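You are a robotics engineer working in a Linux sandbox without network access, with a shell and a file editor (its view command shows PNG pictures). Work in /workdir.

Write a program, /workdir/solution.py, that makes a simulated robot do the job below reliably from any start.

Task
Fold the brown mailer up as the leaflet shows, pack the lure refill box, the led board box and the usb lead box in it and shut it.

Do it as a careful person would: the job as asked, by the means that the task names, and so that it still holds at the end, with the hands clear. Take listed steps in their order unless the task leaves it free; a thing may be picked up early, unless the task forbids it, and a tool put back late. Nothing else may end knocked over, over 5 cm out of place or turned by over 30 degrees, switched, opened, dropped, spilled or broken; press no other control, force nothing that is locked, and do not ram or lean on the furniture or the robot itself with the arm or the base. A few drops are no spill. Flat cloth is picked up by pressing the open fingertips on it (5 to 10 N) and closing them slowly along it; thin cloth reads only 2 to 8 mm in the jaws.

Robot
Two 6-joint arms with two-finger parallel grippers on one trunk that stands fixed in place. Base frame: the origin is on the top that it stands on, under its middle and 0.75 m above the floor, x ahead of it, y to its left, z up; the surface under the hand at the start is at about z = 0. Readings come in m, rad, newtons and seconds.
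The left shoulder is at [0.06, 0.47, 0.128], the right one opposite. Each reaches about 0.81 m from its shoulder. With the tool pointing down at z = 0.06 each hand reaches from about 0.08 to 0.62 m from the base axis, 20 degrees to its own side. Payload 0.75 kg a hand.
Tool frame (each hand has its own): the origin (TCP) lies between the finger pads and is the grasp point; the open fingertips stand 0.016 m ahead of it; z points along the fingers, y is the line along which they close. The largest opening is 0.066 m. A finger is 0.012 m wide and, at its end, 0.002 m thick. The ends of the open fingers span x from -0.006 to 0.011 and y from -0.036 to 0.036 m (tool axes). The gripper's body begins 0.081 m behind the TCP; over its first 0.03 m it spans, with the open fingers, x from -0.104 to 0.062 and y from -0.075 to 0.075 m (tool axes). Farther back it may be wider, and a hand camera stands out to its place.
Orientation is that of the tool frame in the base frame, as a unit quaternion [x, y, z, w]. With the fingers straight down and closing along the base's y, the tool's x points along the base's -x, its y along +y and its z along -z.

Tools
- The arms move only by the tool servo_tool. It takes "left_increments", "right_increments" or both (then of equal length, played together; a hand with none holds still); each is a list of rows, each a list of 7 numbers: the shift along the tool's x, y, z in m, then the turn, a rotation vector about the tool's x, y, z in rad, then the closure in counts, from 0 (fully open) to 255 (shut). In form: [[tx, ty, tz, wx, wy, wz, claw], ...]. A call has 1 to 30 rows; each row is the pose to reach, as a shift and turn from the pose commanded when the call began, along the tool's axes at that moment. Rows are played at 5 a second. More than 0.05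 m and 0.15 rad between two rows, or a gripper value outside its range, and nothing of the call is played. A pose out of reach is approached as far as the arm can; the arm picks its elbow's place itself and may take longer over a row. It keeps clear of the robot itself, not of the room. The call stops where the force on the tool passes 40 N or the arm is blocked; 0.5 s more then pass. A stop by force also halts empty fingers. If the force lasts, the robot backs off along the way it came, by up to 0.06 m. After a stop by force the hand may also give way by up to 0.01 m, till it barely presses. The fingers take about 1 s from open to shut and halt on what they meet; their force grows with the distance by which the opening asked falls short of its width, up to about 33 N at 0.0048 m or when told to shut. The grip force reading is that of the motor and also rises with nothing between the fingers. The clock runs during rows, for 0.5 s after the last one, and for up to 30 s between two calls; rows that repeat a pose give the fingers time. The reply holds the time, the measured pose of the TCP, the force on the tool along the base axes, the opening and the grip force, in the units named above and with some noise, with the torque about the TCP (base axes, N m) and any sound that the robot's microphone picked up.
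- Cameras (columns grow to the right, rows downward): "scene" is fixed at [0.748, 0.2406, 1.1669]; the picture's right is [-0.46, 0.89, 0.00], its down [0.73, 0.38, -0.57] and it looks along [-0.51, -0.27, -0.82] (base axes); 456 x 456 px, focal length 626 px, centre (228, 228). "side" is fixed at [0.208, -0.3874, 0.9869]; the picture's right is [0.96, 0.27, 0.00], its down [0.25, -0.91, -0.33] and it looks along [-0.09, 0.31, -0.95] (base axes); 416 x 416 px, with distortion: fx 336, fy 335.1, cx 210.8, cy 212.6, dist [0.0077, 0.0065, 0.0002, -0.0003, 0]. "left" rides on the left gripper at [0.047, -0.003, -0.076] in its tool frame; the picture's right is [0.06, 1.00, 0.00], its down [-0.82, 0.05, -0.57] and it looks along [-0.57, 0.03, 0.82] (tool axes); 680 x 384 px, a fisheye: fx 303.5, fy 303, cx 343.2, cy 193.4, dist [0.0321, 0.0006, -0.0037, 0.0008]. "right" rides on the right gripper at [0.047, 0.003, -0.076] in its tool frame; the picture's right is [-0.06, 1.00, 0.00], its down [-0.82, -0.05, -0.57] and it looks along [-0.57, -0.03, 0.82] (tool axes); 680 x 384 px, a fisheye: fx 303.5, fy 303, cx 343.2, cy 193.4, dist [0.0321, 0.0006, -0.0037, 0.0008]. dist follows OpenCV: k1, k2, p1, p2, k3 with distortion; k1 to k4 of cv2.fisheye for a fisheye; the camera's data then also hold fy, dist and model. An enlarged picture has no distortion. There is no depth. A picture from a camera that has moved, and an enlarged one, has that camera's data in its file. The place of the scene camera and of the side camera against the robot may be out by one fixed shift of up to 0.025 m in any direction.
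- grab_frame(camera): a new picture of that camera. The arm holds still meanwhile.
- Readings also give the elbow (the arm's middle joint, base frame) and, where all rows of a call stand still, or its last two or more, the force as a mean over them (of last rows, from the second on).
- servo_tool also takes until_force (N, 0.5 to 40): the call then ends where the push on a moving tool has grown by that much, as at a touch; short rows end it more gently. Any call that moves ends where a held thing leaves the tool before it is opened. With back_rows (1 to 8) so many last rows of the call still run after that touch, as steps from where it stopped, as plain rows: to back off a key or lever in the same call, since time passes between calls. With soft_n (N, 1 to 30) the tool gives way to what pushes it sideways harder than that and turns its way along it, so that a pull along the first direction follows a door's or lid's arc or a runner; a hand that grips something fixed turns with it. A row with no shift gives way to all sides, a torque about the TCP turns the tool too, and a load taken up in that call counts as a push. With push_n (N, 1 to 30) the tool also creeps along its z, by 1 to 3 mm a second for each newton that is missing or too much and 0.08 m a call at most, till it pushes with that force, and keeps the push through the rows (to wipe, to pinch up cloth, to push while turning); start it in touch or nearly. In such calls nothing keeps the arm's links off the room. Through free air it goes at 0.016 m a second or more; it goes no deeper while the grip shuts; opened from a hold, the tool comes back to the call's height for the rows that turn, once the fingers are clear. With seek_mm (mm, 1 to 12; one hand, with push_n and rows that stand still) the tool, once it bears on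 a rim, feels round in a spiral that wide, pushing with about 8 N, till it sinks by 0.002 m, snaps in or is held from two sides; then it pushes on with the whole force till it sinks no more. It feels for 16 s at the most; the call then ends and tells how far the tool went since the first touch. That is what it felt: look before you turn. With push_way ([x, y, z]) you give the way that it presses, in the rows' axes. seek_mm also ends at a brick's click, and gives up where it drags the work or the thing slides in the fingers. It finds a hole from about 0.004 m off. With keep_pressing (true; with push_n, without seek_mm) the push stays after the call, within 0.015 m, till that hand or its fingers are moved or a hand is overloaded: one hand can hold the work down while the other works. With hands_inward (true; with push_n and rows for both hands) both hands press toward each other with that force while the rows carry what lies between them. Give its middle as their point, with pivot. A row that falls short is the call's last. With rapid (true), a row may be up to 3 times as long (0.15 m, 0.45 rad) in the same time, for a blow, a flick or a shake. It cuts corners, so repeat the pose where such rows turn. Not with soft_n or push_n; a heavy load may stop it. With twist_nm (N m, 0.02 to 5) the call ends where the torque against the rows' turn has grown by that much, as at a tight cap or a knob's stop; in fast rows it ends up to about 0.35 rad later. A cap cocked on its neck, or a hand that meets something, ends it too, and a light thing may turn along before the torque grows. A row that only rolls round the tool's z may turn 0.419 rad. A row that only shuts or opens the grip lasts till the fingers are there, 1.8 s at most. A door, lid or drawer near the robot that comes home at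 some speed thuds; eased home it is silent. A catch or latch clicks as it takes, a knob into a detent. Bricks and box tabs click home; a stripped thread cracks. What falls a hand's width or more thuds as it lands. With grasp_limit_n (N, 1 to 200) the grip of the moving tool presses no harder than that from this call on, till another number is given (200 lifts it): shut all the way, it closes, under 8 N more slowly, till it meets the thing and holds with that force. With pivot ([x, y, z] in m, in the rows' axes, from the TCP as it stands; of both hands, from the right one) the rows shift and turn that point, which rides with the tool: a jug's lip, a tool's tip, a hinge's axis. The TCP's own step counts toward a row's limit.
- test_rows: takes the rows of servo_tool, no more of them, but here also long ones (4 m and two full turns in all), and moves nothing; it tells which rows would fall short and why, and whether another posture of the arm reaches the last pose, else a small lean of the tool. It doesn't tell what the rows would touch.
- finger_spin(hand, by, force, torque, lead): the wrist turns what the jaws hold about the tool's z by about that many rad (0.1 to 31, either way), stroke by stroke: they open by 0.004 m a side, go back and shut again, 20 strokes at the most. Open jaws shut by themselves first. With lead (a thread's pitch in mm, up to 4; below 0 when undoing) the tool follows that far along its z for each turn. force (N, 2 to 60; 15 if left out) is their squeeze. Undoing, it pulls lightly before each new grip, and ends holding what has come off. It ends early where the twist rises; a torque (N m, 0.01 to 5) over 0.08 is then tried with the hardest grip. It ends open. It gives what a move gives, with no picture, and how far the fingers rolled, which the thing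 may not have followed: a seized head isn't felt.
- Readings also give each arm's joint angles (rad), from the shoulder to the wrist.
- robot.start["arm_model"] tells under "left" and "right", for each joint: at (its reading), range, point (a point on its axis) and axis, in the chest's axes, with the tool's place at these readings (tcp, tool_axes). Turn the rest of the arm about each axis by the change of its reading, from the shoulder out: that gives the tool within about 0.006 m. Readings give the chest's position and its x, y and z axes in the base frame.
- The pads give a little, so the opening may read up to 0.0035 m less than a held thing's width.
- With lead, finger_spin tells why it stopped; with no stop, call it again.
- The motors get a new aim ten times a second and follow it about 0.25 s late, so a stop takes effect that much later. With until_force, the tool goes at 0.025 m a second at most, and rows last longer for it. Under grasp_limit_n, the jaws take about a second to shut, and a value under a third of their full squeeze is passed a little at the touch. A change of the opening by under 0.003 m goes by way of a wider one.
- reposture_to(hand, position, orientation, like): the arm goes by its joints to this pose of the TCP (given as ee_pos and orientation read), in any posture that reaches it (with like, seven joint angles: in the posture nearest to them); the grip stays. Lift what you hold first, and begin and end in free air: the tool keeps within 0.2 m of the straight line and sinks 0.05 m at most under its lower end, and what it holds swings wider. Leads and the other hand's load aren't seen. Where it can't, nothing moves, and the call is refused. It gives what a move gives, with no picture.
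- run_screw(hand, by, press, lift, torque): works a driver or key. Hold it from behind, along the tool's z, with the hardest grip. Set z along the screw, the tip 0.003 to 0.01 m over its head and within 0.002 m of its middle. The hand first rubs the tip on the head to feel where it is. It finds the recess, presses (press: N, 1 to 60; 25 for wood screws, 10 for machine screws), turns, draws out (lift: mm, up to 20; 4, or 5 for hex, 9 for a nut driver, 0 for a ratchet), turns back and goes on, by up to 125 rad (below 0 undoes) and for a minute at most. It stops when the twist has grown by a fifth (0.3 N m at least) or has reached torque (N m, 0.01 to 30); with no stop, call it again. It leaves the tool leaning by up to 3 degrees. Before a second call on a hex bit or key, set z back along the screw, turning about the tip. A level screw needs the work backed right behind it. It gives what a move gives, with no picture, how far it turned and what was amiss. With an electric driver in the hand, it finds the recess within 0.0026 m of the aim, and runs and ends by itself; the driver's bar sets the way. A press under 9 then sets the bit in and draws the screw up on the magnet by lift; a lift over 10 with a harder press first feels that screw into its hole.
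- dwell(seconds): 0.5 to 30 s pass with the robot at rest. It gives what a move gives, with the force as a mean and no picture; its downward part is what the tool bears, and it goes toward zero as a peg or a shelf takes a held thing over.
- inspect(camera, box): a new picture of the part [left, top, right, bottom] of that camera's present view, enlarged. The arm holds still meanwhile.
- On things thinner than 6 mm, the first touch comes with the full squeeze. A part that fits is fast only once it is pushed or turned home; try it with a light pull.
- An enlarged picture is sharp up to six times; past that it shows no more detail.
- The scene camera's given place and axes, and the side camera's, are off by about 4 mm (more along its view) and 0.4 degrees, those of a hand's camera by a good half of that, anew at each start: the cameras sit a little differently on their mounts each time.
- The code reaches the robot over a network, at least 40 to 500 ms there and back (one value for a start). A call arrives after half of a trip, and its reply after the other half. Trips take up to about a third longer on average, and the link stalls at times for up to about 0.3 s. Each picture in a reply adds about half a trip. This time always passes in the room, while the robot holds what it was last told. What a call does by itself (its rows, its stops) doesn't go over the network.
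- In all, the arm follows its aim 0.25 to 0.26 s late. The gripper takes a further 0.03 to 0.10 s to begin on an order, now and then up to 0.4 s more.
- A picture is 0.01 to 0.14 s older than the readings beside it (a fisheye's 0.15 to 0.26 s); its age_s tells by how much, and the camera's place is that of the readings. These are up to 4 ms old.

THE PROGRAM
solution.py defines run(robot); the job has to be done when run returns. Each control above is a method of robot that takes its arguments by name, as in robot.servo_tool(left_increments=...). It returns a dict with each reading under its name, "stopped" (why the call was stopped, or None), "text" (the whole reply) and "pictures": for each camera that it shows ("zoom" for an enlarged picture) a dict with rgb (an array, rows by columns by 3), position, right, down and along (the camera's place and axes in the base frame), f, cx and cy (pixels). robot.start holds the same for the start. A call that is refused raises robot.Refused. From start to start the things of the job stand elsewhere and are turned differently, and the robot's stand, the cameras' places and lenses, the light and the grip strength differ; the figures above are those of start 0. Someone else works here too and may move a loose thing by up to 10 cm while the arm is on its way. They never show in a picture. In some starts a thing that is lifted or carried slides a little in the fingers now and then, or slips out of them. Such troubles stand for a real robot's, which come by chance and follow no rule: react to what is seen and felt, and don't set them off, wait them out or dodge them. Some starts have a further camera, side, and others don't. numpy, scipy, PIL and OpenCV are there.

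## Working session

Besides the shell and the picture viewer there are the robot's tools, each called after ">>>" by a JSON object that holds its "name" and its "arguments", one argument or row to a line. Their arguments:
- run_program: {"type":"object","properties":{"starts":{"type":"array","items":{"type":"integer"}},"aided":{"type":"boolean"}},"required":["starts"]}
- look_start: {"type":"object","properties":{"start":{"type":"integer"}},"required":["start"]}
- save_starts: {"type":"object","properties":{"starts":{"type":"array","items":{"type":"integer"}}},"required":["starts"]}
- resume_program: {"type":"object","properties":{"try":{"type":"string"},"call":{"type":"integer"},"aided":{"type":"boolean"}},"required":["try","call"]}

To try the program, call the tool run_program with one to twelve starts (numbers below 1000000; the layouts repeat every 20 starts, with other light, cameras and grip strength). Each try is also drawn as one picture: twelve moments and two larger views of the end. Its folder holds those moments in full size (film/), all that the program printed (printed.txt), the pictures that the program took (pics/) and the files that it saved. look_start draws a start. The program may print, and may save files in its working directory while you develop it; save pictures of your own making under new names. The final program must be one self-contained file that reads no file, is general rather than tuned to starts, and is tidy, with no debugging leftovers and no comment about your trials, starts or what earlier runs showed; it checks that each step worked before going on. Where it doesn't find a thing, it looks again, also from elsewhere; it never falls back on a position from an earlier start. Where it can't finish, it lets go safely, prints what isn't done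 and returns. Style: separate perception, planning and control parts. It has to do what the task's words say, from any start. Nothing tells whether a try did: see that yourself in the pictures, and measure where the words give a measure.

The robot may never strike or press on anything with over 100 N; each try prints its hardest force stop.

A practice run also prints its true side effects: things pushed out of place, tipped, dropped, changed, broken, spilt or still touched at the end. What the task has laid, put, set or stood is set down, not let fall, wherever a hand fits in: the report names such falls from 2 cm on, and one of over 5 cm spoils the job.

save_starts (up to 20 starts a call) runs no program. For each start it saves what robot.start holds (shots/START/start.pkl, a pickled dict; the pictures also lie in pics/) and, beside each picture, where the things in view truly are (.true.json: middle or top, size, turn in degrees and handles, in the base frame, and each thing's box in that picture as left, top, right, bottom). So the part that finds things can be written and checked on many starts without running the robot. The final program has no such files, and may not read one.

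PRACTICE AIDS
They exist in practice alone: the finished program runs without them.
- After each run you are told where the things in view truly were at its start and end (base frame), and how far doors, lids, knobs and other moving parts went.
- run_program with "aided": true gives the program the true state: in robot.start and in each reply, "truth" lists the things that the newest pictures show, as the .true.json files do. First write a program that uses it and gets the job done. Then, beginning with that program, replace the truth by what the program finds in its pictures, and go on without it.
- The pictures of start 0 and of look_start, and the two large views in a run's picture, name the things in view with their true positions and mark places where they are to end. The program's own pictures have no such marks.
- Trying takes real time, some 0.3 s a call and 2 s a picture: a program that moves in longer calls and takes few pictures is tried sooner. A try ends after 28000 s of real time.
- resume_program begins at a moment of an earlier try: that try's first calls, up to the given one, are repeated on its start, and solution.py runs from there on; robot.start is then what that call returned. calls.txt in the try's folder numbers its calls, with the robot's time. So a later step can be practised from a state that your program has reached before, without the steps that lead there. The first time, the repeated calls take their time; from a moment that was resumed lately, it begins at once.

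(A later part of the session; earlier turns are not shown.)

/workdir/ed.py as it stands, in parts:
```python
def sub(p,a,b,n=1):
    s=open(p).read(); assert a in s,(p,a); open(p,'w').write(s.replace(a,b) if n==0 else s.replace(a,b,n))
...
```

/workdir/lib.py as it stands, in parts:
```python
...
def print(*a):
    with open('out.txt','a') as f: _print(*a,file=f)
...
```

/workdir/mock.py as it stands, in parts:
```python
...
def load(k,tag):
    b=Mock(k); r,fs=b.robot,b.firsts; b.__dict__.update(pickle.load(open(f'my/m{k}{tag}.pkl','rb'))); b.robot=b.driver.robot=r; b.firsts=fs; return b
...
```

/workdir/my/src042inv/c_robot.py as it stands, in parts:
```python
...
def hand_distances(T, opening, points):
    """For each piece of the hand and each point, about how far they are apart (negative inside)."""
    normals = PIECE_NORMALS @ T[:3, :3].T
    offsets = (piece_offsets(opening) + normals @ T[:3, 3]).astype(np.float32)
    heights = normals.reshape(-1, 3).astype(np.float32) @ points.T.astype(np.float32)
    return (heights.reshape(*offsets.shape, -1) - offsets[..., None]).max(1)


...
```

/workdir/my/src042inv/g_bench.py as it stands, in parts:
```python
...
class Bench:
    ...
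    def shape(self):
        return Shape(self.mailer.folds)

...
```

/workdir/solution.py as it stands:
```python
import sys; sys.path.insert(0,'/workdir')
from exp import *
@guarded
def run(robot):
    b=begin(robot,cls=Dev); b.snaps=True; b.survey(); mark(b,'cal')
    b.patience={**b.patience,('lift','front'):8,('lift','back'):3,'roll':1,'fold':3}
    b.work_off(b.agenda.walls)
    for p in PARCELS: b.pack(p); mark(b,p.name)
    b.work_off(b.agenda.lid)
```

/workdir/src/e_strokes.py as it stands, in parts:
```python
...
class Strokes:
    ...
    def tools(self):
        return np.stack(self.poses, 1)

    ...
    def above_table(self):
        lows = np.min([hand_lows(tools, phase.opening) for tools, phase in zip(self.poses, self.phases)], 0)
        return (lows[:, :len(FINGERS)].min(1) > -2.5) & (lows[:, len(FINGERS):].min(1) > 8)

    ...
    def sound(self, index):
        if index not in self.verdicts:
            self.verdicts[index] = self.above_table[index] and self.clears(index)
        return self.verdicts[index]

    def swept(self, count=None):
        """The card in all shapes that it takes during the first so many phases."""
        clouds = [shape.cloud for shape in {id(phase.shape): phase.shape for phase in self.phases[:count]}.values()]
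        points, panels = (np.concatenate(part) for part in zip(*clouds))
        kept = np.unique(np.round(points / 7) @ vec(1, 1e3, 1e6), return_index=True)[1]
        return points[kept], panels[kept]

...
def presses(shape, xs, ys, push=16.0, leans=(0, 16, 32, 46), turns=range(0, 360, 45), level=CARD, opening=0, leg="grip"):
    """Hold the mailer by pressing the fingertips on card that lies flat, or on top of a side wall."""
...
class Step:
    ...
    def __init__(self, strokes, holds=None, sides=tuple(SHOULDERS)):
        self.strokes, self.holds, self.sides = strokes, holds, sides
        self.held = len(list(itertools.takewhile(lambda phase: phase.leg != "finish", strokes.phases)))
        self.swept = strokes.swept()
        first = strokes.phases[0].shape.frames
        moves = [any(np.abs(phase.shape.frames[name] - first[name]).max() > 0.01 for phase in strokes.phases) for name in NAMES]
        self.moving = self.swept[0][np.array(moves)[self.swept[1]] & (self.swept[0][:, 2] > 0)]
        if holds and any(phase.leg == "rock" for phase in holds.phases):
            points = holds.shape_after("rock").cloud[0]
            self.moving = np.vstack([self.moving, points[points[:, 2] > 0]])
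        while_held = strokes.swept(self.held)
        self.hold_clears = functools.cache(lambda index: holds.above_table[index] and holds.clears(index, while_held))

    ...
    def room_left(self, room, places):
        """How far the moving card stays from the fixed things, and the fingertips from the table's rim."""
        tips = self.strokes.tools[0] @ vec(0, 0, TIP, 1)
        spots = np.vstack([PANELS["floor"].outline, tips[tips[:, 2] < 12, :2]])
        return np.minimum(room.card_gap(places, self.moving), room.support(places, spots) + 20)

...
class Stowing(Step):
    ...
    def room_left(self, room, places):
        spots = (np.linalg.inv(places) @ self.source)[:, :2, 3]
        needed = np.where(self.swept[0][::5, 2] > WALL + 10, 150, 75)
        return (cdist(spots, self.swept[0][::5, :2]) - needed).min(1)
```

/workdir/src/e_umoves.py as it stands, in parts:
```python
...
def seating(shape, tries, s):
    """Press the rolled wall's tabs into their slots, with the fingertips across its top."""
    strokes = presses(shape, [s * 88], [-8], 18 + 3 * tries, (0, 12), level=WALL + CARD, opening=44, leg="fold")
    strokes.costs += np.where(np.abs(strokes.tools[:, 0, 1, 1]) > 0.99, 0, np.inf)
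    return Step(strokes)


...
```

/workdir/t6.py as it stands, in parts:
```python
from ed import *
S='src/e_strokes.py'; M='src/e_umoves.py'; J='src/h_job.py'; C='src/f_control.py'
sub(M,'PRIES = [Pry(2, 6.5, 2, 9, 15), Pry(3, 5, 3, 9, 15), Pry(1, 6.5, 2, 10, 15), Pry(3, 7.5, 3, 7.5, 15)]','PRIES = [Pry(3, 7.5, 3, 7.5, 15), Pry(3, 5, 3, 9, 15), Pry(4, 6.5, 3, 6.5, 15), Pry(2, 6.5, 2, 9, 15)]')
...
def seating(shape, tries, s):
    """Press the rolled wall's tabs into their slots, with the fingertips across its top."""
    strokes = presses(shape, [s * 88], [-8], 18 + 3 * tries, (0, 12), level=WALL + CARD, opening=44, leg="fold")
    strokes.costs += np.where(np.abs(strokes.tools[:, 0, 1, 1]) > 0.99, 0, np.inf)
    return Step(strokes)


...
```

```bash
cd /workdir && cat ed.py && python3 - <<'E'
from ed import *
sub('src/e_strokes.py','''        self.moving = self.swept[0][np.array(moves)[self.swept[1]] & (self.swept[0][:, 2] > 0)]
''','''        self.moving = self.swept[0][np.array(moves if any(moves) else strokes.touches)[self.swept[1]] & (self.swept[0][:, 2] > 0)]
''')
E
grep -n "touches" src/e_strokes.py | head; (V=1 timeout 560 python3 mock.py 8 > my/mock8.txt 2>&1 &) ; V=1 timeout 560 python3 mock.py 4 > my/mock4.txt 2>&1; cut -c1-170 my/mock8.txt; cut -c1-170 my/mock4.txt
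```

```text
def sub(p,a,b,n=1):
    s=open(p).read(); assert a in s,(p,a); open(p,'w').write(s.replace(a,b) if n==0 else s.replace(a,b,n))
def between(p,a,b,new):
    s=open(p).read(); i=s.index(a); j=s.index(b,i) if b else len(s); open(p,'w').write(s[:i]+new+s[j:])
49:        """Where a fingertip is when it just touches the first panel's outer face there, or its flank any of the panels."""
70:    def __init__(self, touches, ways, costs, grip=(200, 200), wait=0):
72:        self.touches, self.ways, self.costs = np.array([name in touches for name in NAMES]), ways, costs
100:                gaps[:len(FINGERS), self.touches[panels]] = np.inf
553:        self.moving = self.swept[0][np.array(moves if any(moves) else strokes.touches)[self.swept[1]] & (self.swept[0][:, 2] > 0)]
 plan ('lift', 'front') 0.19 R:alo=62,asi=0,fli=1 1s t=6
 plan ('lift', 'front') 0.26 R:alo=62,asi=0,fli=1 0s t=25
 plan ('lift', 'front') 0.62 L:alo=30,asi=16,fli=1 0s t=41
 plan ('overfold', 'front') 0.0 R:alo=0,asi=0,fli=1 0s t=68
 plan ('lift', 'back') 0.72 R:azi=45,lea=52,rol=90,fol=0,ris=0 L:alo=-60,asi=0,fli=-1 0s t=93
 plan ('overfold', 'back') 1.6 R:azi=60,lea=68,rol=90,fol=0.25,ris=0 L:x=-158,y=0,azi=180,lea=40,rol=180 1s t=134
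 plan ('overfold', 'back') 1.48 R:azi=45,lea=48,rol=135,fol=0,ris=0 L:x=-158,y=0,azi=180,lea=40,rol=180 1s t=162
 slide R:alo=40,asi=0,fli=1 [ 206.  -16. -109.] -> [326. -36. 121.] 14
 plan ('fold', ('back ear', -1)) 1.16 R:azi=180,lea=51,rol=90,fol=0.3,ris=20 L:x=120,y=25,azi=300,lea=32,rol=315 6s t=209
 plan ('fold', ('front ear', -1)) 0.6 R:asi=90,swi=0,fli=1 L:x=120,y=-25,azi=60,lea=16,rol=0 1s t=240
  no travel ['left', 'right'] ((25,),) 3
 slide R:alo=40,asi=0,fli=-1 [326. -36. 121.] -> [306.   4.  51.] 8
 plan ('fold', ('back ear', 1)) 0.63 L:azi=15,lea=44,rol=180,fol=0.3,ris=0 R:x=-120,y=-25,azi=0,lea=0,rol=270 5s t=300
 plan ('fold', ('front ear', 1)) 0.61 L:asi=90,swi=0,fli=-1 R:x=-120,y=-25,azi=0,lea=0,rol=270 0s t=328
 plan ('right', 'back') 0.48 R:azi=150,lea=38,rol=270,fol=0,ris=0 L:x=120,y=-20,azi=330,lea=16,rol=0 0s t=355
 plan ('roll', ('inner', 1)) 1.77 L:alo=24,asi=-10,fli=1 R:alo=45,asi=24,fli=-1 0s t=380
8 TROUBLE the arms cannot get at the mailer to seat ('top', 1) | FW=92 BW=84 LFE=94 LBE=89 RFE=90 RBE=90 ROW=90 RWT=90 RIW=90 [306.   4.  51.] slides 2 sim 420 cpu 27 0.2
 plan ('lift', 'front') 0.32 R:alo=-62,asi=0,fli=-1 1s t=6
 plan ('lift', 'front') 0.4 R:alo=-62,asi=0,fli=-1 0s t=25
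 plan ('lift', 'front') 0.4 R:alo=-30,asi=-16,fli=-1 0s t=42
 plan ('overfold', 'front') 0.4 R:alo=-45,asi=-16,fli=-1 0s t=62
 slide R:alo=40,asi=0,fli=1 [ 269. -150.  112.] -> [269.  10. 162.] 9
 plan ('lift', 'back') 0.67 R:azi=135,lea=52,rol=315,fol=0,ris=0 L:alo=60,asi=0,fli=1 3s t=100
 slide R:alo=40,asi=0,fli=1 [269.  10. 162.] -> [ 309. -150.  -58.] 15
 plan ('overfold', 'back') 1.53 L:azi=120,lea=68,rol=270,fol=0.25,ris=0 R:x=158,y=0,azi=0,lea=40,rol=180 4s t=166
 plan ('overfold', 'back') 1.42 L:azi=120,lea=68,rol=180,fol=0.25,ris=0 R:x=158,y=0,azi=0,lea=40,rol=180 1s t=196
 slide R:alo=40,asi=0,fli=-1 [ 309. -150.  -58.] -> [ 349. -130.  112.] 18
 plan ('fold', ('back ear', -1)) 1.12 R:azi=180,lea=51,rol=90,fol=0.3,ris=20 L:x=120,y=25,azi=300,lea=32,rol=315 5s t=250
 plan ('fold', ('front ear', -1)) 0.59 R:asi=90,swi=0,fli=-1 L:x=120,y=-25,azi=60,lea=16,rol=0 1s t=279
 slide R:alo=40,asi=0,fli=-1 [ 349. -130.  112.] -> [189. -90.  42.] 9
 plan ('fold', ('back ear', 1)) 1.03 L:azi=15,lea=44,rol=180,fol=0.3,ris=0 R:x=-120,y=-25,azi=0,lea=0,rol=270 5s t=329
 slide R:alo=40,asi=0,fli=-1 [189. -90.  42.] -> [169. -50.  72.] 4
 plan ('fold', ('front ear', 1)) 0.4 L:asi=75,swi=0,fli=-1 R:x=-120,y=-25,azi=0,lea=0,rol=270 4s t=376
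 plan ('right', 'back') 1.57 R:azi=150,lea=38,rol=180,fol=0,ris=0 L:x=120,y=-20,azi=300,lea=16,rol=315 0s t=404
 slide R:alo=40,asi=0,fli=-1 [169. -50.  72.] -> [229. -90. 112.] 5
 plan ('roll', ('inner', -1)) 1.21 R:alo=-12,asi=0,fli=-1 L:alo=-45,asi=-24,fli=1 3s t=448
4 TROUBLE the arms cannot get at the mailer to seat ('top', -1) | FW=92 BW=84 LFE=90 LBE=90 LOW=90 LWT=90 LIW=90 RFE=94 RBE=89 [229. -90. 112.] slides 6 sim 489 cpu 34 0.
```

```bash
cd /workdir && cat > t9.py <<'E'
from mock import *
b=load(8,'')
sh=b.shape
st=seating(sh,0,1)
S=st.strokes
print(len(S.ways),np.isfinite(S.costs).sum(),S.above_table.sum())
ok=np.flatnonzero(np.isfinite(S.costs))
print(S.ways[ok],[S.sound(i) for i in ok])
print(S.tools[ok[0],2].round(2))
print(st.room_left(b.room,b.mailer.place[None]))
for i in ok[:2]:
  for tool,ph in zip(S.tools[i],S.phases):
    pts,pan=ph.shape.cloud
    g=hand_distances(tool,ph.opening,pts)
    print(ph.leg,[(NAMES[pan[g[k].argmin()]],round(g[k].min(),1)) for k in range(len(g))])
E
timeout 200 python3 t9.py; cat src/c_robot.py | sed -n 95,173p
```

```text
48 8 48
[(88, -8,   0,  0,   0) (88, -8,   0,  0, 180) (88, -8,   0, 12,   0) (88, -8,   0, 12, 180) (88, -8, 180,  0,   0) (88, -8, 180,  0, 180) (88, -8, 180, 12,   0) (88, -8, 180, 12, 180)] [False, False, False, False, False, False, False, False]
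[[-1.   0.   0.  89.7]
 [ 0.   1.   0.  -8. ]
 [ 0.   0.  -1.  82. ]
 [ 0.   0.   0.   1. ]]
[140.52]
hover [(('inner', 1), np.float32(38.3)), (('wing', 1), np.float32(93.6)), ('tuck', np.float32(26.0)), ('tuck', np.float32(22.7)), ('tuck', np.float32(7.6)), ('tuck', np.float32(47.1)), ('lid', np.float32(59.4)), (('wing', 1), np.float32(55.3))]
near [(('inner', 1), np.float32(6.3)), (('inner', 1), np.float32(66.3)), (('inner', 1), np.float32(6.3)), ('tuck', np.float32(19.4)), (('wing', 1), np.float32(4.6)), ('lid', np.float32(44.0)), ('lid', np.float32(56.3)), (('wing', 1), np.float32(52.5))]
set [(('inner', 1), np.float32(1.3)), (('inner', 1), np.float32(61.3)), (('inner', 1), np.float32(1.3)), ('tuck', np.float32(19.0)), (('wing', 1), np.float32(4.6)), (('wing', 1), np.float32(43.5)), (('wing', 1), np.float32(55.8)), (('wing', 1), np.float32(51.9))]
fold [(('inner', 1), np.float32(1.3)), (('inner', 1), np.float32(61.3)), (('inner', 1), np.float32(1.3)), ('tuck', np.float32(19.0)), (('wing', 1), np.float32(4.6)), (('wing', 1), np.float32(43.5)), (('wing', 1), np.float32(55.8)), (('wing', 1), np.float32(51.9))]
leave [(('inner', 1), np.float32(6.3)), (('inner', 1), np.float32(66.3)), (('inner', 1), np.float32(6.3)), ('tuck', np.float32(19.4)), (('wing', 1), np.float32(4.6)), ('lid', np.float32(44.0)), ('lid', np.float32(56.3)), (('wing', 1), np.float32(52.5))]
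leave [(('inner', 1), np.float32(38.3)), (('wing', 1), np.float32(93.6)), ('tuck', np.float32(26.0)), ('tuck', np.float32(22.7)), ('tuck', np.float32(7.6)), ('tuck', np.float32(47.1)), ('lid', np.float32(59.4)), (('wing', 1), np.float32(55.3))]
hover [('tuck', np.float32(26.0)), ('tuck', np.float32(22.7)), (('inner', 1), np.float32(38.3)), (('wing', 1), np.float32(93.6)), ('tuck', np.float32(7.6)), ('tuck', np.float32(47.1)), ('lid', np.float32(59.4)), ('lid', np.float32(55.5))]
near [(('inner', 1), np.float32(6.3)), ('tuck', np.float32(19.4)), (('inner', 1), np.float32(6.3)), (('inner', 1), np.float32(66.3)), (('wing', 1), np.float32(4.6)), ('lid', np.float32(44.0)), ('lid', np.float32(56.3)), ('lid', np.float32(52.6))]
set [(('inner', 1), np.float32(1.3)), ('tuck', np.float32(19.0)), (('inner', 1), np.float32(1.3)), (('inner', 1), np.float32(61.3)), (('wing', 1), np.float32(4.6)), (('wing', 1), np.float32(43.5)), (('wing', 1), np.float32(55.8)), ('lid', np.float32(51.9))]
fold [(('inner', 1), np.float32(1.3)), ('tuck', np.float32(19.0)), (('inner', 1), np.float32(1.3)), (('inner', 1), np.float32(61.3)), (('wing', 1), np.float32(4.6)), (('wing', 1), np.float32(43.5)), (('wing', 1), np.float32(55.8)), ('lid', np.float32(51.9))]
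leave [(('inner', 1), np.float32(6.3)), ('tuck', np.float32(19.4)), (('inner', 1), np.float32(6.3)), (('inner', 1), np.float32(66.3)), (('wing', 1), np.float32(4.6)), ('lid', np.float32(44.0)), ('lid', np.float32(56.3)), ('lid', np.float32(52.6))]
leave [('tuck', np.float32(26.0)), ('tuck', np.float32(22.7)), (('inner', 1), np.float32(38.3)), (('wing', 1), np.float32(93.6)), ('tuck', np.float32(7.6)), ('tuck', np.float32(47.1)), ('lid', np.float32(59.4)), ('lid', np.float32(55.5))]


class Frustum:
    """A convex piece of the hand between two rectangles (x from, x to, y from, y to, depth behind the tips)."""

    def __init__(self, near, far):
        ends = [[(x, y, TIP - s) for x, y in ((x0, y0), (x1, y0), (x1, y1), (x0, y1))] for x0, x1, y0, y1, s in (near, far)]
        a, b = np.array(ends, float)
        self.corners = np.vstack([a, b])
        flanks = np.cross(b - a, np.roll(a, -1, 0) - a)
        self.normals = np.vstack([unit(flanks), Z, -Z])
        self.offsets = np.sum(self.normals * np.vstack([a, a[0], b[0]]), 1)
        rims = np.vstack([a, (a + np.roll(a, -1, 0)) / 2]), np.vstack([b, (b + np.roll(b, -1, 0)) / 2])
        self.skin = np.vstack([rims[0] + share * (rims[1] - rims[0]) for share in (0, 0.5, 1)])


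FINGERS = [Frustum(*[(x0, x1, *sorted((0, s * y)), depth) for x0, x1, y, depth in ends])
           for s in (-1, 1) for ends in (((-4.3, 7.7, 2.3, 0), (-28, 30, 25, 60)), ((-28, 30, 25, 60), (-26, 26, 36, 97)))]
FINGER_SIDES = vec(-1, -1, 1, 1)
PALM = [Frustum((-24, 24, -75, 75, 95), (-28, 28, -60, 60, 140)),
        Frustum((-30, 30, -38, 38, 140), (-30, 30, -38, 38, 215)),
        Frustum((28, 64, -18, 18, 78), (20, 64, -18, 18, 125)),
        Frustum((-108, -55, -25, 25, 102), (-116, -28, -25, 25, 160))]
PIECES = FINGERS + PALM
PIECE_SLIDES = np.concatenate([FINGER_SIDES / 2, np.zeros(len(PALM))])[:, None] * Y
PIECE_NORMALS = np.array([piece.normals for piece in PIECES])
PIECE_OFFSETS = np.array([piece.offsets for piece in PIECES])
PIECE_CORNERS = np.array([piece.corners for piece in PIECES])
PIECE_SKINS = np.array([piece.skin for piece in PIECES])


POLE_LOW, POLE_HIGH, POLE_RADIUS, FOOT_RADIUS = vec(0, 0, 95), vec(-240, 0, 800), 20.0, 47.0
BASE_RADIUS, PLATE_RADIUS = 72.0, 108.0


def piece_offsets(opening):
    return PIECE_OFFSETS + opening * np.sum(PIECE_NORMALS * PIECE_SLIDES[:, None], -1)


def hand_skin(T, opening):
    """Points on the hand's surface, by piece, for any stack of tool poses."""
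    local = PIECE_SKINS + np.asarray(opening)[..., None, None, None] * PIECE_SLIDES[:, None]
    return local @ np.swapaxes(T[..., None, :3, :3], -1, -2) + T[..., None, None, :3, 3]


def hand_lows(T, opening):
    """The height of the lowest corner of each piece of the hand, for a row of tool poses."""
    return ((PIECE_CORNERS + opening * PIECE_SLIDES[:, None]) @ T[:, 2, :3].T).min(1).T + T[:, 2, 3:]


def hand_distances(T, opening, points):
    """For each piece of the hand and each point, about how far they are apart (negative inside)."""
    normals = PIECE_NORMALS @ T[:3, :3].T
    offsets = (piece_offsets(opening) + normals @ T[:3, 3]).astype(np.float32)
    heights = normals.reshape(-1, 3).astype(np.float32) @ points.T.astype(np.float32)
    return (heights.reshape(*offsets.shape, -1) - offsets[..., None]).max(1)


class Body:
    """An arm in a row of postures."""

    def __init__(self, chain, q, openings):
        self.tools, self.balls = chain.tool(q), chain.spheres(q)
        self.openings = np.broadcast_to(openings, len(q))
        self.skins = hand_skin(self.tools, self.openings).reshape(len(q), -1, 3)

    def gaps(self, other):
        """For each posture, the gap to the other arm in its only one."""
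        skin, balls = other.skins[0], other.balls[0]
        gaps = np.minimum.reduce([
            (cdist(self.balls.reshape(-1, 3), balls) - ARM_RADII).min(1).reshape(self.balls.shape[:2]) - ARM_RADII,
            cdist(self.balls.reshape(-1, 3), skin[::3]).min(1).reshape(self.balls.shape[:2]) - ARM_RADII]).min(1)
        coarse = self.skins[:, ::3]
        gaps = np.minimum(gaps, (cdist(coarse.reshape(-1, 3), balls) - ARM_RADII).reshape(len(gaps), -1).min(1))
        near = np.linalg.norm((self.tools - other.tools) @ vec(0, 0, -90, 1), axis=1) < 330
        for i in np.flatnonzero(near):
            gaps[i] = min(gaps[i], hand_distances(self.tools[i], self.openings[i], skin).min(),
                          hand_distances(other.tools[0], other.openings[0], self.skins[i]).min())
        return gaps
```

```bash
cd /workdir && python3 - <<'E'
from ed import *
sub('src/e_umoves.py','''presses(shape, [s * 88], [-8], 18 + 3 * tries, (0, 12), level=WALL + CARD, opening=44, leg="fold")''','''presses(shape, [s * 88], (-8, -16), 18 + 3 * tries, (0, 12, 24), level=WALL + CARD, opening=44, leg="fold")''')
E
(V=1 timeout 560 python3 mock.py 8 > my/mock8.txt 2>&1 &) ; V=1 timeout 560 python3 mock.py 4 > my/mock4.txt 2>&1; sleep 5; cut -c1-170 my/mock8.txt | sed -n '/roll/,$p'; cut -c1-170 my/mock4.txt| sed -n '/roll/,$p'
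```

```text
 plan ('roll', ('inner', 1)) 1.77 L:alo=24,asi=-10,fli=1 R:alo=45,asi=24,fli=-1 0s t=380
 plan ('seat', ('top', 1)) 0.0 L:x=88,y=-16,azi=180,lea=0,rol=0 0s t=420
 plan ('seat', ('top', 1)) 0.0 L:x=88,y=-16,azi=180,lea=0,rol=0 0s t=434
 slide L:alo=-40,asi=0,fli=1 [306.   4.  51.] -> [146.  84. 141.] 10
 plan ('roll', ('inner', -1)) 0.4 R:alo=-12,asi=0,fli=-1 L:alo=-60,asi=0,fli=-1 4s t=460
 plan ('seat', ('top', -1)) 0.0 L:x=-88,y=-16,azi=180,lea=0,rol=0 0s t=504
 plan ('seat', ('top', -1)) 0.0 L:x=-88,y=-16,azi=180,lea=0,rol=0 0s t=520
 slide L:alo=40,asi=0,fli=1 [146.  84. 141.] -> [146.  24. 101.] 5
 plan ('pack', 'lure refill box') 0.01 R:asi=20,fli=1 3s t=543
 plan ('pack', 'led board box') 0.0 R:asi=20,fli=1 0s t=571
 plan ('pack', 'usb lead box') 0.0 R:asi=20,fli=1 0s t=596
 slide L:alo=40,asi=0,fli=1 [146.  24. 101.] -> [166.  84. 141.] 5
 plan ('fold', ('wing', -1)) 0.09 R:asi=30,swi=0,fli=1 L:alo=-60,asi=0,fli=1 4s t=636
 slide L:alo=40,asi=0,fli=1 [166.  84. 141.] -> [246.  24.  41.] 11
 plan ('fold', ('wing', 1)) 0.09 L:asi=15,swi=0,fli=1 R:alo=46,asi=0,fli=-1 3s t=681
 plan ('fold', 'tuck') 1.58 R:alo=0,asi=-30,fli=1 L:x=89,y=0,azi=0,lea=36,rol=270 0s t=711
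 slide R:alo=40,asi=0,fli=-1 [246.  24.  41.] -> [ 366. -116.   71.] 8
 plan ('close', 'lid') 0.24 R:alo=0,asi=0,fli=-1 L:x=0,lea=56,fli=-1 4s t=761
  no travel ['left', 'right'] ((25,),) 2
8 ok [ 366. -116.   71.] slides 7 sim 794 cpu 49 0.2 0.3 0.6 0.0 0.7 1.6 1.5 1.2 0.6 0.6 0.6 0.5 1.8 0.0 0.0 0.4 0.0 0.0 |3| 0.0 0.0 0.0 |4| 0.1 0.1 1.6 0.2
 plan ('roll', ('inner', -1)) 1.21 R:alo=-12,asi=0,fli=-1 L:alo=-45,asi=-24,fli=1 3s t=448
 plan ('seat', ('top', -1)) 0.0 R:x=-88,y=-16,azi=180,lea=0,rol=0 0s t=489
 plan ('seat', ('top', -1)) 0.0 R:x=-88,y=-16,azi=180,lea=0,rol=0 0s t=502
 slide R:alo=40,asi=0,fli=-1 [229. -90. 112.] -> [ 109. -110.   32.] 9
 plan ('roll', ('inner', 1)) 0.77 L:alo=12,asi=0,fli=1 R:alo=60,asi=0,fli=1 3s t=531
 plan ('seat', ('top', 1)) 0.0 R:x=88,y=-16,azi=180,lea=0,rol=180 0s t=575
 plan ('seat', ('top', 1)) 0.0 R:x=88,y=-16,azi=180,lea=0,rol=180 0s t=593
 slide R:alo=40,asi=0,fli=-1 [ 109. -110.   32.] -> [169. -10.  72.] 6
 plan ('pack', 'lure refill box') 0.01 L:asi=20,fli=1 3s t=618
 plan ('pack', 'led board box') 0.01 L:asi=20,fli=1 0s t=646
 plan ('pack', 'usb lead box') 0.01 L:asi=20,fli=1 0s t=667
 slide R:alo=40,asi=0,fli=-1 [169. -10.  72.] -> [209.  30. 142.] 8
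 plan ('fold', ('wing', -1)) 0.09 R:asi=30,swi=0,fli=1 L:alo=-60,asi=0,fli=1 3s t=708
 slide R:alo=40,asi=0,fli=-1 [209.  30. 142.] -> [209. -10.  32.] 12
 plan ('fold', ('wing', 1)) 0.09 L:asi=30,swi=0,fli=-1 R:alo=46,asi=0,fli=-1 3s t=758
 plan ('fold', 'tuck') 1.73 R:alo=-40,asi=-15,fli=1 L:x=89,y=0,azi=0,lea=36,rol=315 0s t=784
 slide R:alo=40,asi=0,fli=-1 [209. -10.  32.] -> [ 369. -130.   72.] 9
 plan ('close', 'lid') 0.24 R:alo=0,asi=0,fli=-1 L:x=0,lea=56,fli=-1 4s t=837
  no travel ['left', 'right'] ((25,),) 2
4 ok [ 369. -130.   72.] slides 11 sim 869 cpu 56 0.3 0.4 0.4 0.4 0.7 1.5 1.4 1.1 0.6 1.0 0.4 1.6 1.2 0.0 0.0 0.8 0.0 0.0 |7| 0.0 0.0 0.0 |8| 0.1 0.1 1.7 0.2
```

```bash
cd /workdir && sed -i "s/'roll':1/'roll':2/" solution.py && cp -r src my/src043
```

```text
(no output)
```

>>> {"name": "run_program", "arguments": {
  "starts": [8,4],
  "aided": true
}}

```text
start 8: the program ran to its end; ended at 1963 s after 990 calls; force stops 32, the hardest at 48 N; side effects: none; picture: runs/043_start8/film.png
truly, at the start (base frame, m): brown mailer middle [0.206, -0.016, 0.002], turned -109.0 degrees; lure refill box middle [0.133, -0.321, 0.02], turned -94.0 degrees; brown mailer inside top [0.21, -0.018, 0.003], turned -109.0 degrees; led board box middle [0.221, -0.322, 0.02], turned -91.0 degrees; usb lead box middle [0.309, -0.322, 0.021], turned -87.0 degrees; spares board middle [0.221, -0.322, 0.006], turned -91.0 degrees; brown mailer right lid wing middle [0.338, -0.172, 0.002], turned to 0.0 degrees (shut 90.0, open 0.0); brown mailer right back ear middle [0.251, -0.153, 0.002], turned to 0.0 degrees (shut 90.0, open 0.0); brown mailer right inner wall middle [0.143, -0.2, 0.002], turned to 0.0 degrees (shut 90.0, open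 0.0); brown mailer left inner wall middle [0.269, 0.167, 0.002], turned to 0.0 degrees (shut 90.0, open 0.0); brown mailer right wall top middle [0.154, -0.168, 0.002], turned to 0.0 degrees (shut 90.0, open 0.0); brown mailer right outer wall middle [0.166, -0.135, 0.002], turned to -0.0 degrees (shut 90.0, open 0.0); brown mailer left wall top middle [0.258, 0.135, 0.002], turned to 0.0 degrees (shut 90.0, open 0.0); brown mailer lid middle [0.371, -0.073, 0.002], turned to -0.0 degrees (shut 90.0, open 0.0); brown mailer tuck flap middle [0.449, -0.099, 0.002], turned to -0.0 degrees (shut 90.0, open 0.0); brown mailer back wall middle [0.29, -0.045, 0.002], turned to -0.0 degrees (shut 90.0, open 0.0)
truly, at the end (base frame, m): brown mailer middle [0.406, -0.031, 0.002], turned 93.0 degrees; lure refill box middle [0.133, -0.322, 0.02], turned -94.0 degrees; brown mailer inside top [0.402, -0.031, 0.003], turned 93.0 degrees; led board box middle [0.221, -0.323, 0.02], turned -91.0 degrees; usb lead box middle [0.309, -0.324, 0.021], turned -87.0 degrees; spares board middle [0.221, -0.323, 0.006], turned -91.0 degrees; brown mailer left lid wing middle [0.342, -0.139, 0.119], turned to 0.9 degrees (shut 90.0, open 0.0); brown mailer tuck flap middle [0.329, -0.035, 0.201], turned to -0.7 degrees (shut 90.0, open 0.0); brown mailer left inner wall middle [0.413, -0.177, 0.051], turned to 46.6 degrees (shut 90.0, open 0.0); brown mailer lid middle [0.337, -0.034, 0.119], turned to 0.0 degrees (shut 90.0, open 0.0)
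truly, parts that move: brown mailer right lid wing turns from 90 (shut) to 0 (open) degrees: 0 at the start, 0 to 121.4 on the way, 21.1 at the end; brown mailer right back ear turns from 90 (shut) to 0 (open) degrees: 0 at the start, -33.4 to 165.7 on the way, 84.8 at the end; brown mailer right inner wall turns from 90 (shut) to 0 (open) degrees: 0 at the start, -0.1 to 111.7 on the way, 60.3 at the end; brown mailer left inner wall turns from 90 (shut) to 0 (open) degrees: 0 at the start, 0 to 88.2 on the way, 46.6 at the end; brown mailer right wall top turns from 90 (shut) to 0 (open) degrees: 0 at the start, -0.9 to 57.6 on the way, 29.4 at the end; brown mailer right outer wall turns from 90 (shut) to 0 (open) degrees: -0 at the start, -0.2 to 90.9 on the way, 48.8 at the end; brown mailer left wall top turns from 90 (shut) to 0 (open) degrees: 0 at the start, -0.1 to 87.4 on the way, 51.4 at the end; brown mailer lid turns from 90 (shut) to 0 (open) degrees: -0 at the start, -1.2 to 8.9 on the way, 0 at the end

start 4: the program ran to its end; ended at 201 s after 99 calls; force stops 0; side effects: none; picture: runs/043_start4/film.png
truly, at the start (base frame, m): brown mailer middle [0.269, -0.15, 0.002], turned 112.0 degrees; lure refill box middle [0.355, 0.206, 0.02], turned 37.0 degrees; brown mailer inside top [0.265, -0.152, 0.003], turned 112.0 degrees; led board box middle [0.298, 0.272, 0.02], turned 40.0 degrees; usb lead box middle [0.241, 0.339, 0.021], turned 44.0 degrees; brown mailer front wall middle [0.35, -0.117, 0.002], turned to 0.0 degrees (shut 90.0, open 0.0); brown mailer right front ear middle [0.305, -0.011, 0.002], turned to -0.0 degrees (shut 90.0, open 0.0); brown mailer right outer wall middle [0.221, -0.035, 0.002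], turned to -0.0 degrees (shut 90.0, open 0.0); brown mailer right wall top middle [0.208, -0.002, 0.002], turned to 0.0 degrees (shut 90.0, open 0.0); brown mailer left front ear middle [0.392, -0.224, 0.002], turned to -0.0 degrees (shut 90.0, open 0.0); brown mailer right inner wall middle [0.195, 0.029, 0.002], turned to 0.0 degrees (shut 90.0, open 0.0); brown mailer right back ear middle [0.145, -0.077, 0.002], turned to 0.0 degrees (shut 90.0, open 0.0); brown mailer back wall middle [0.187, -0.184, 0.002], turned to -0.0 degrees (shut 90.0, open 0.0); brown mailer left outer wall middle [0.316, -0.266, 0.002], turned to -0.0 degrees (shut 90.0, open 0.0); brown mailer left wall top middle [0.329, -0.298, 0.002], turned to 0.0 degrees (shut 90.0, open 0.0); spares board middle [0.298, 0.272, 0.006], turned 40.0 degrees
truly, at the end (base frame, m): brown mailer middle [0.179, -0.191, 0.002], turned 109.0 degrees; lure refill box middle [0.355, 0.206, 0.02], turned 37.0 degrees; brown mailer inside top [0.176, -0.193, 0.003], turned 109.0 degrees; led board box middle [0.298, 0.272, 0.02], turned 40.0 degrees; usb lead box middle [0.241, 0.339, 0.021], turned 44.0 degrees; brown mailer right front ear middle [0.222, -0.055, 0.014], turned to 0.1 degrees (shut 90.0, open 0.0); brown mailer front wall middle [0.26, -0.164, 0.014], turned to 23.9 degrees (shut 90.0, open 0.0); brown mailer right outer wall middle [0.139, -0.073, 0.002], turned to 0.2 degrees (shut 90.0, open 0.0); brown mailer right wall top middle [0.128, -0.04, 0.002], turned to -0.1 degrees (shut 90.0, open 0.0); brown mailer right inner wall middle [0.117, -0.008, 0.002], turned to -0.0 degrees (shut 90.0, open 0.0); brown mailer right back ear middle [0.06, -0.111, 0.002], turned to 0.1 degrees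 (shut 90.0, open 0.0); brown mailer back wall middle [0.096, -0.22, 0.002], turned to -0.0 degrees (shut 90.0, open 0.0); brown mailer left front ear middle [0.296, -0.273, 0.014], turned to 0.4 degrees (shut 90.0, open 0.0); brown mailer left outer wall middle [0.22, -0.31, 0.002], turned to 0.0 degrees (shut 90.0, open 0.0); brown mailer left back ear middle [0.135, -0.328, 0.002], turned to 0.3 degrees (shut 90.0, open 0.0); brown mailer left wall top middle [0.231, -0.343, 0.002], turned to 0.0 degrees (shut 90.0, open 0.0)
truly, parts that move: brown mailer front wall turns from 90 (shut) to 0 (open) degrees: 0 at the start, 0 to 52.7 on the way, 23.9 at the end; brown mailer right front ear turns from 90 (shut) to 0 (open) degrees: -0 at the start, -0 to 0.2 on the way, 0.1 at the end; brown mailer right outer wall turns from 90 (shut) to 0 (open) degrees: -0 at the start, -0 to 0.4 on the way, 0.2 at the end; brown mailer right wall top turns from 90 (shut) to 0 (open) degrees: 0 at the start, -0.1 to 0 on the way, -0.1 at the end; brown mailer left front ear turns from 90 (shut) to 0 (open) degrees: -0 at the start, -0 to 0.4 on the way, 0.4 at the end; brown mailer right inner wall turns from 90 (shut) to 0 (open) degrees: 0 at the start, 0 to 0 on the way, -0 at the end; brown mailer right back ear turns from 90 (shut) to 0 (open) degrees: 0 at the start, 0 to 0.1 on the way, 0.1 at the end; brown mailer back wall turns from 90 (shut) to 0 (open) degrees: -0 at the start, -0.4 to -0 on the way, -0 at the end
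```

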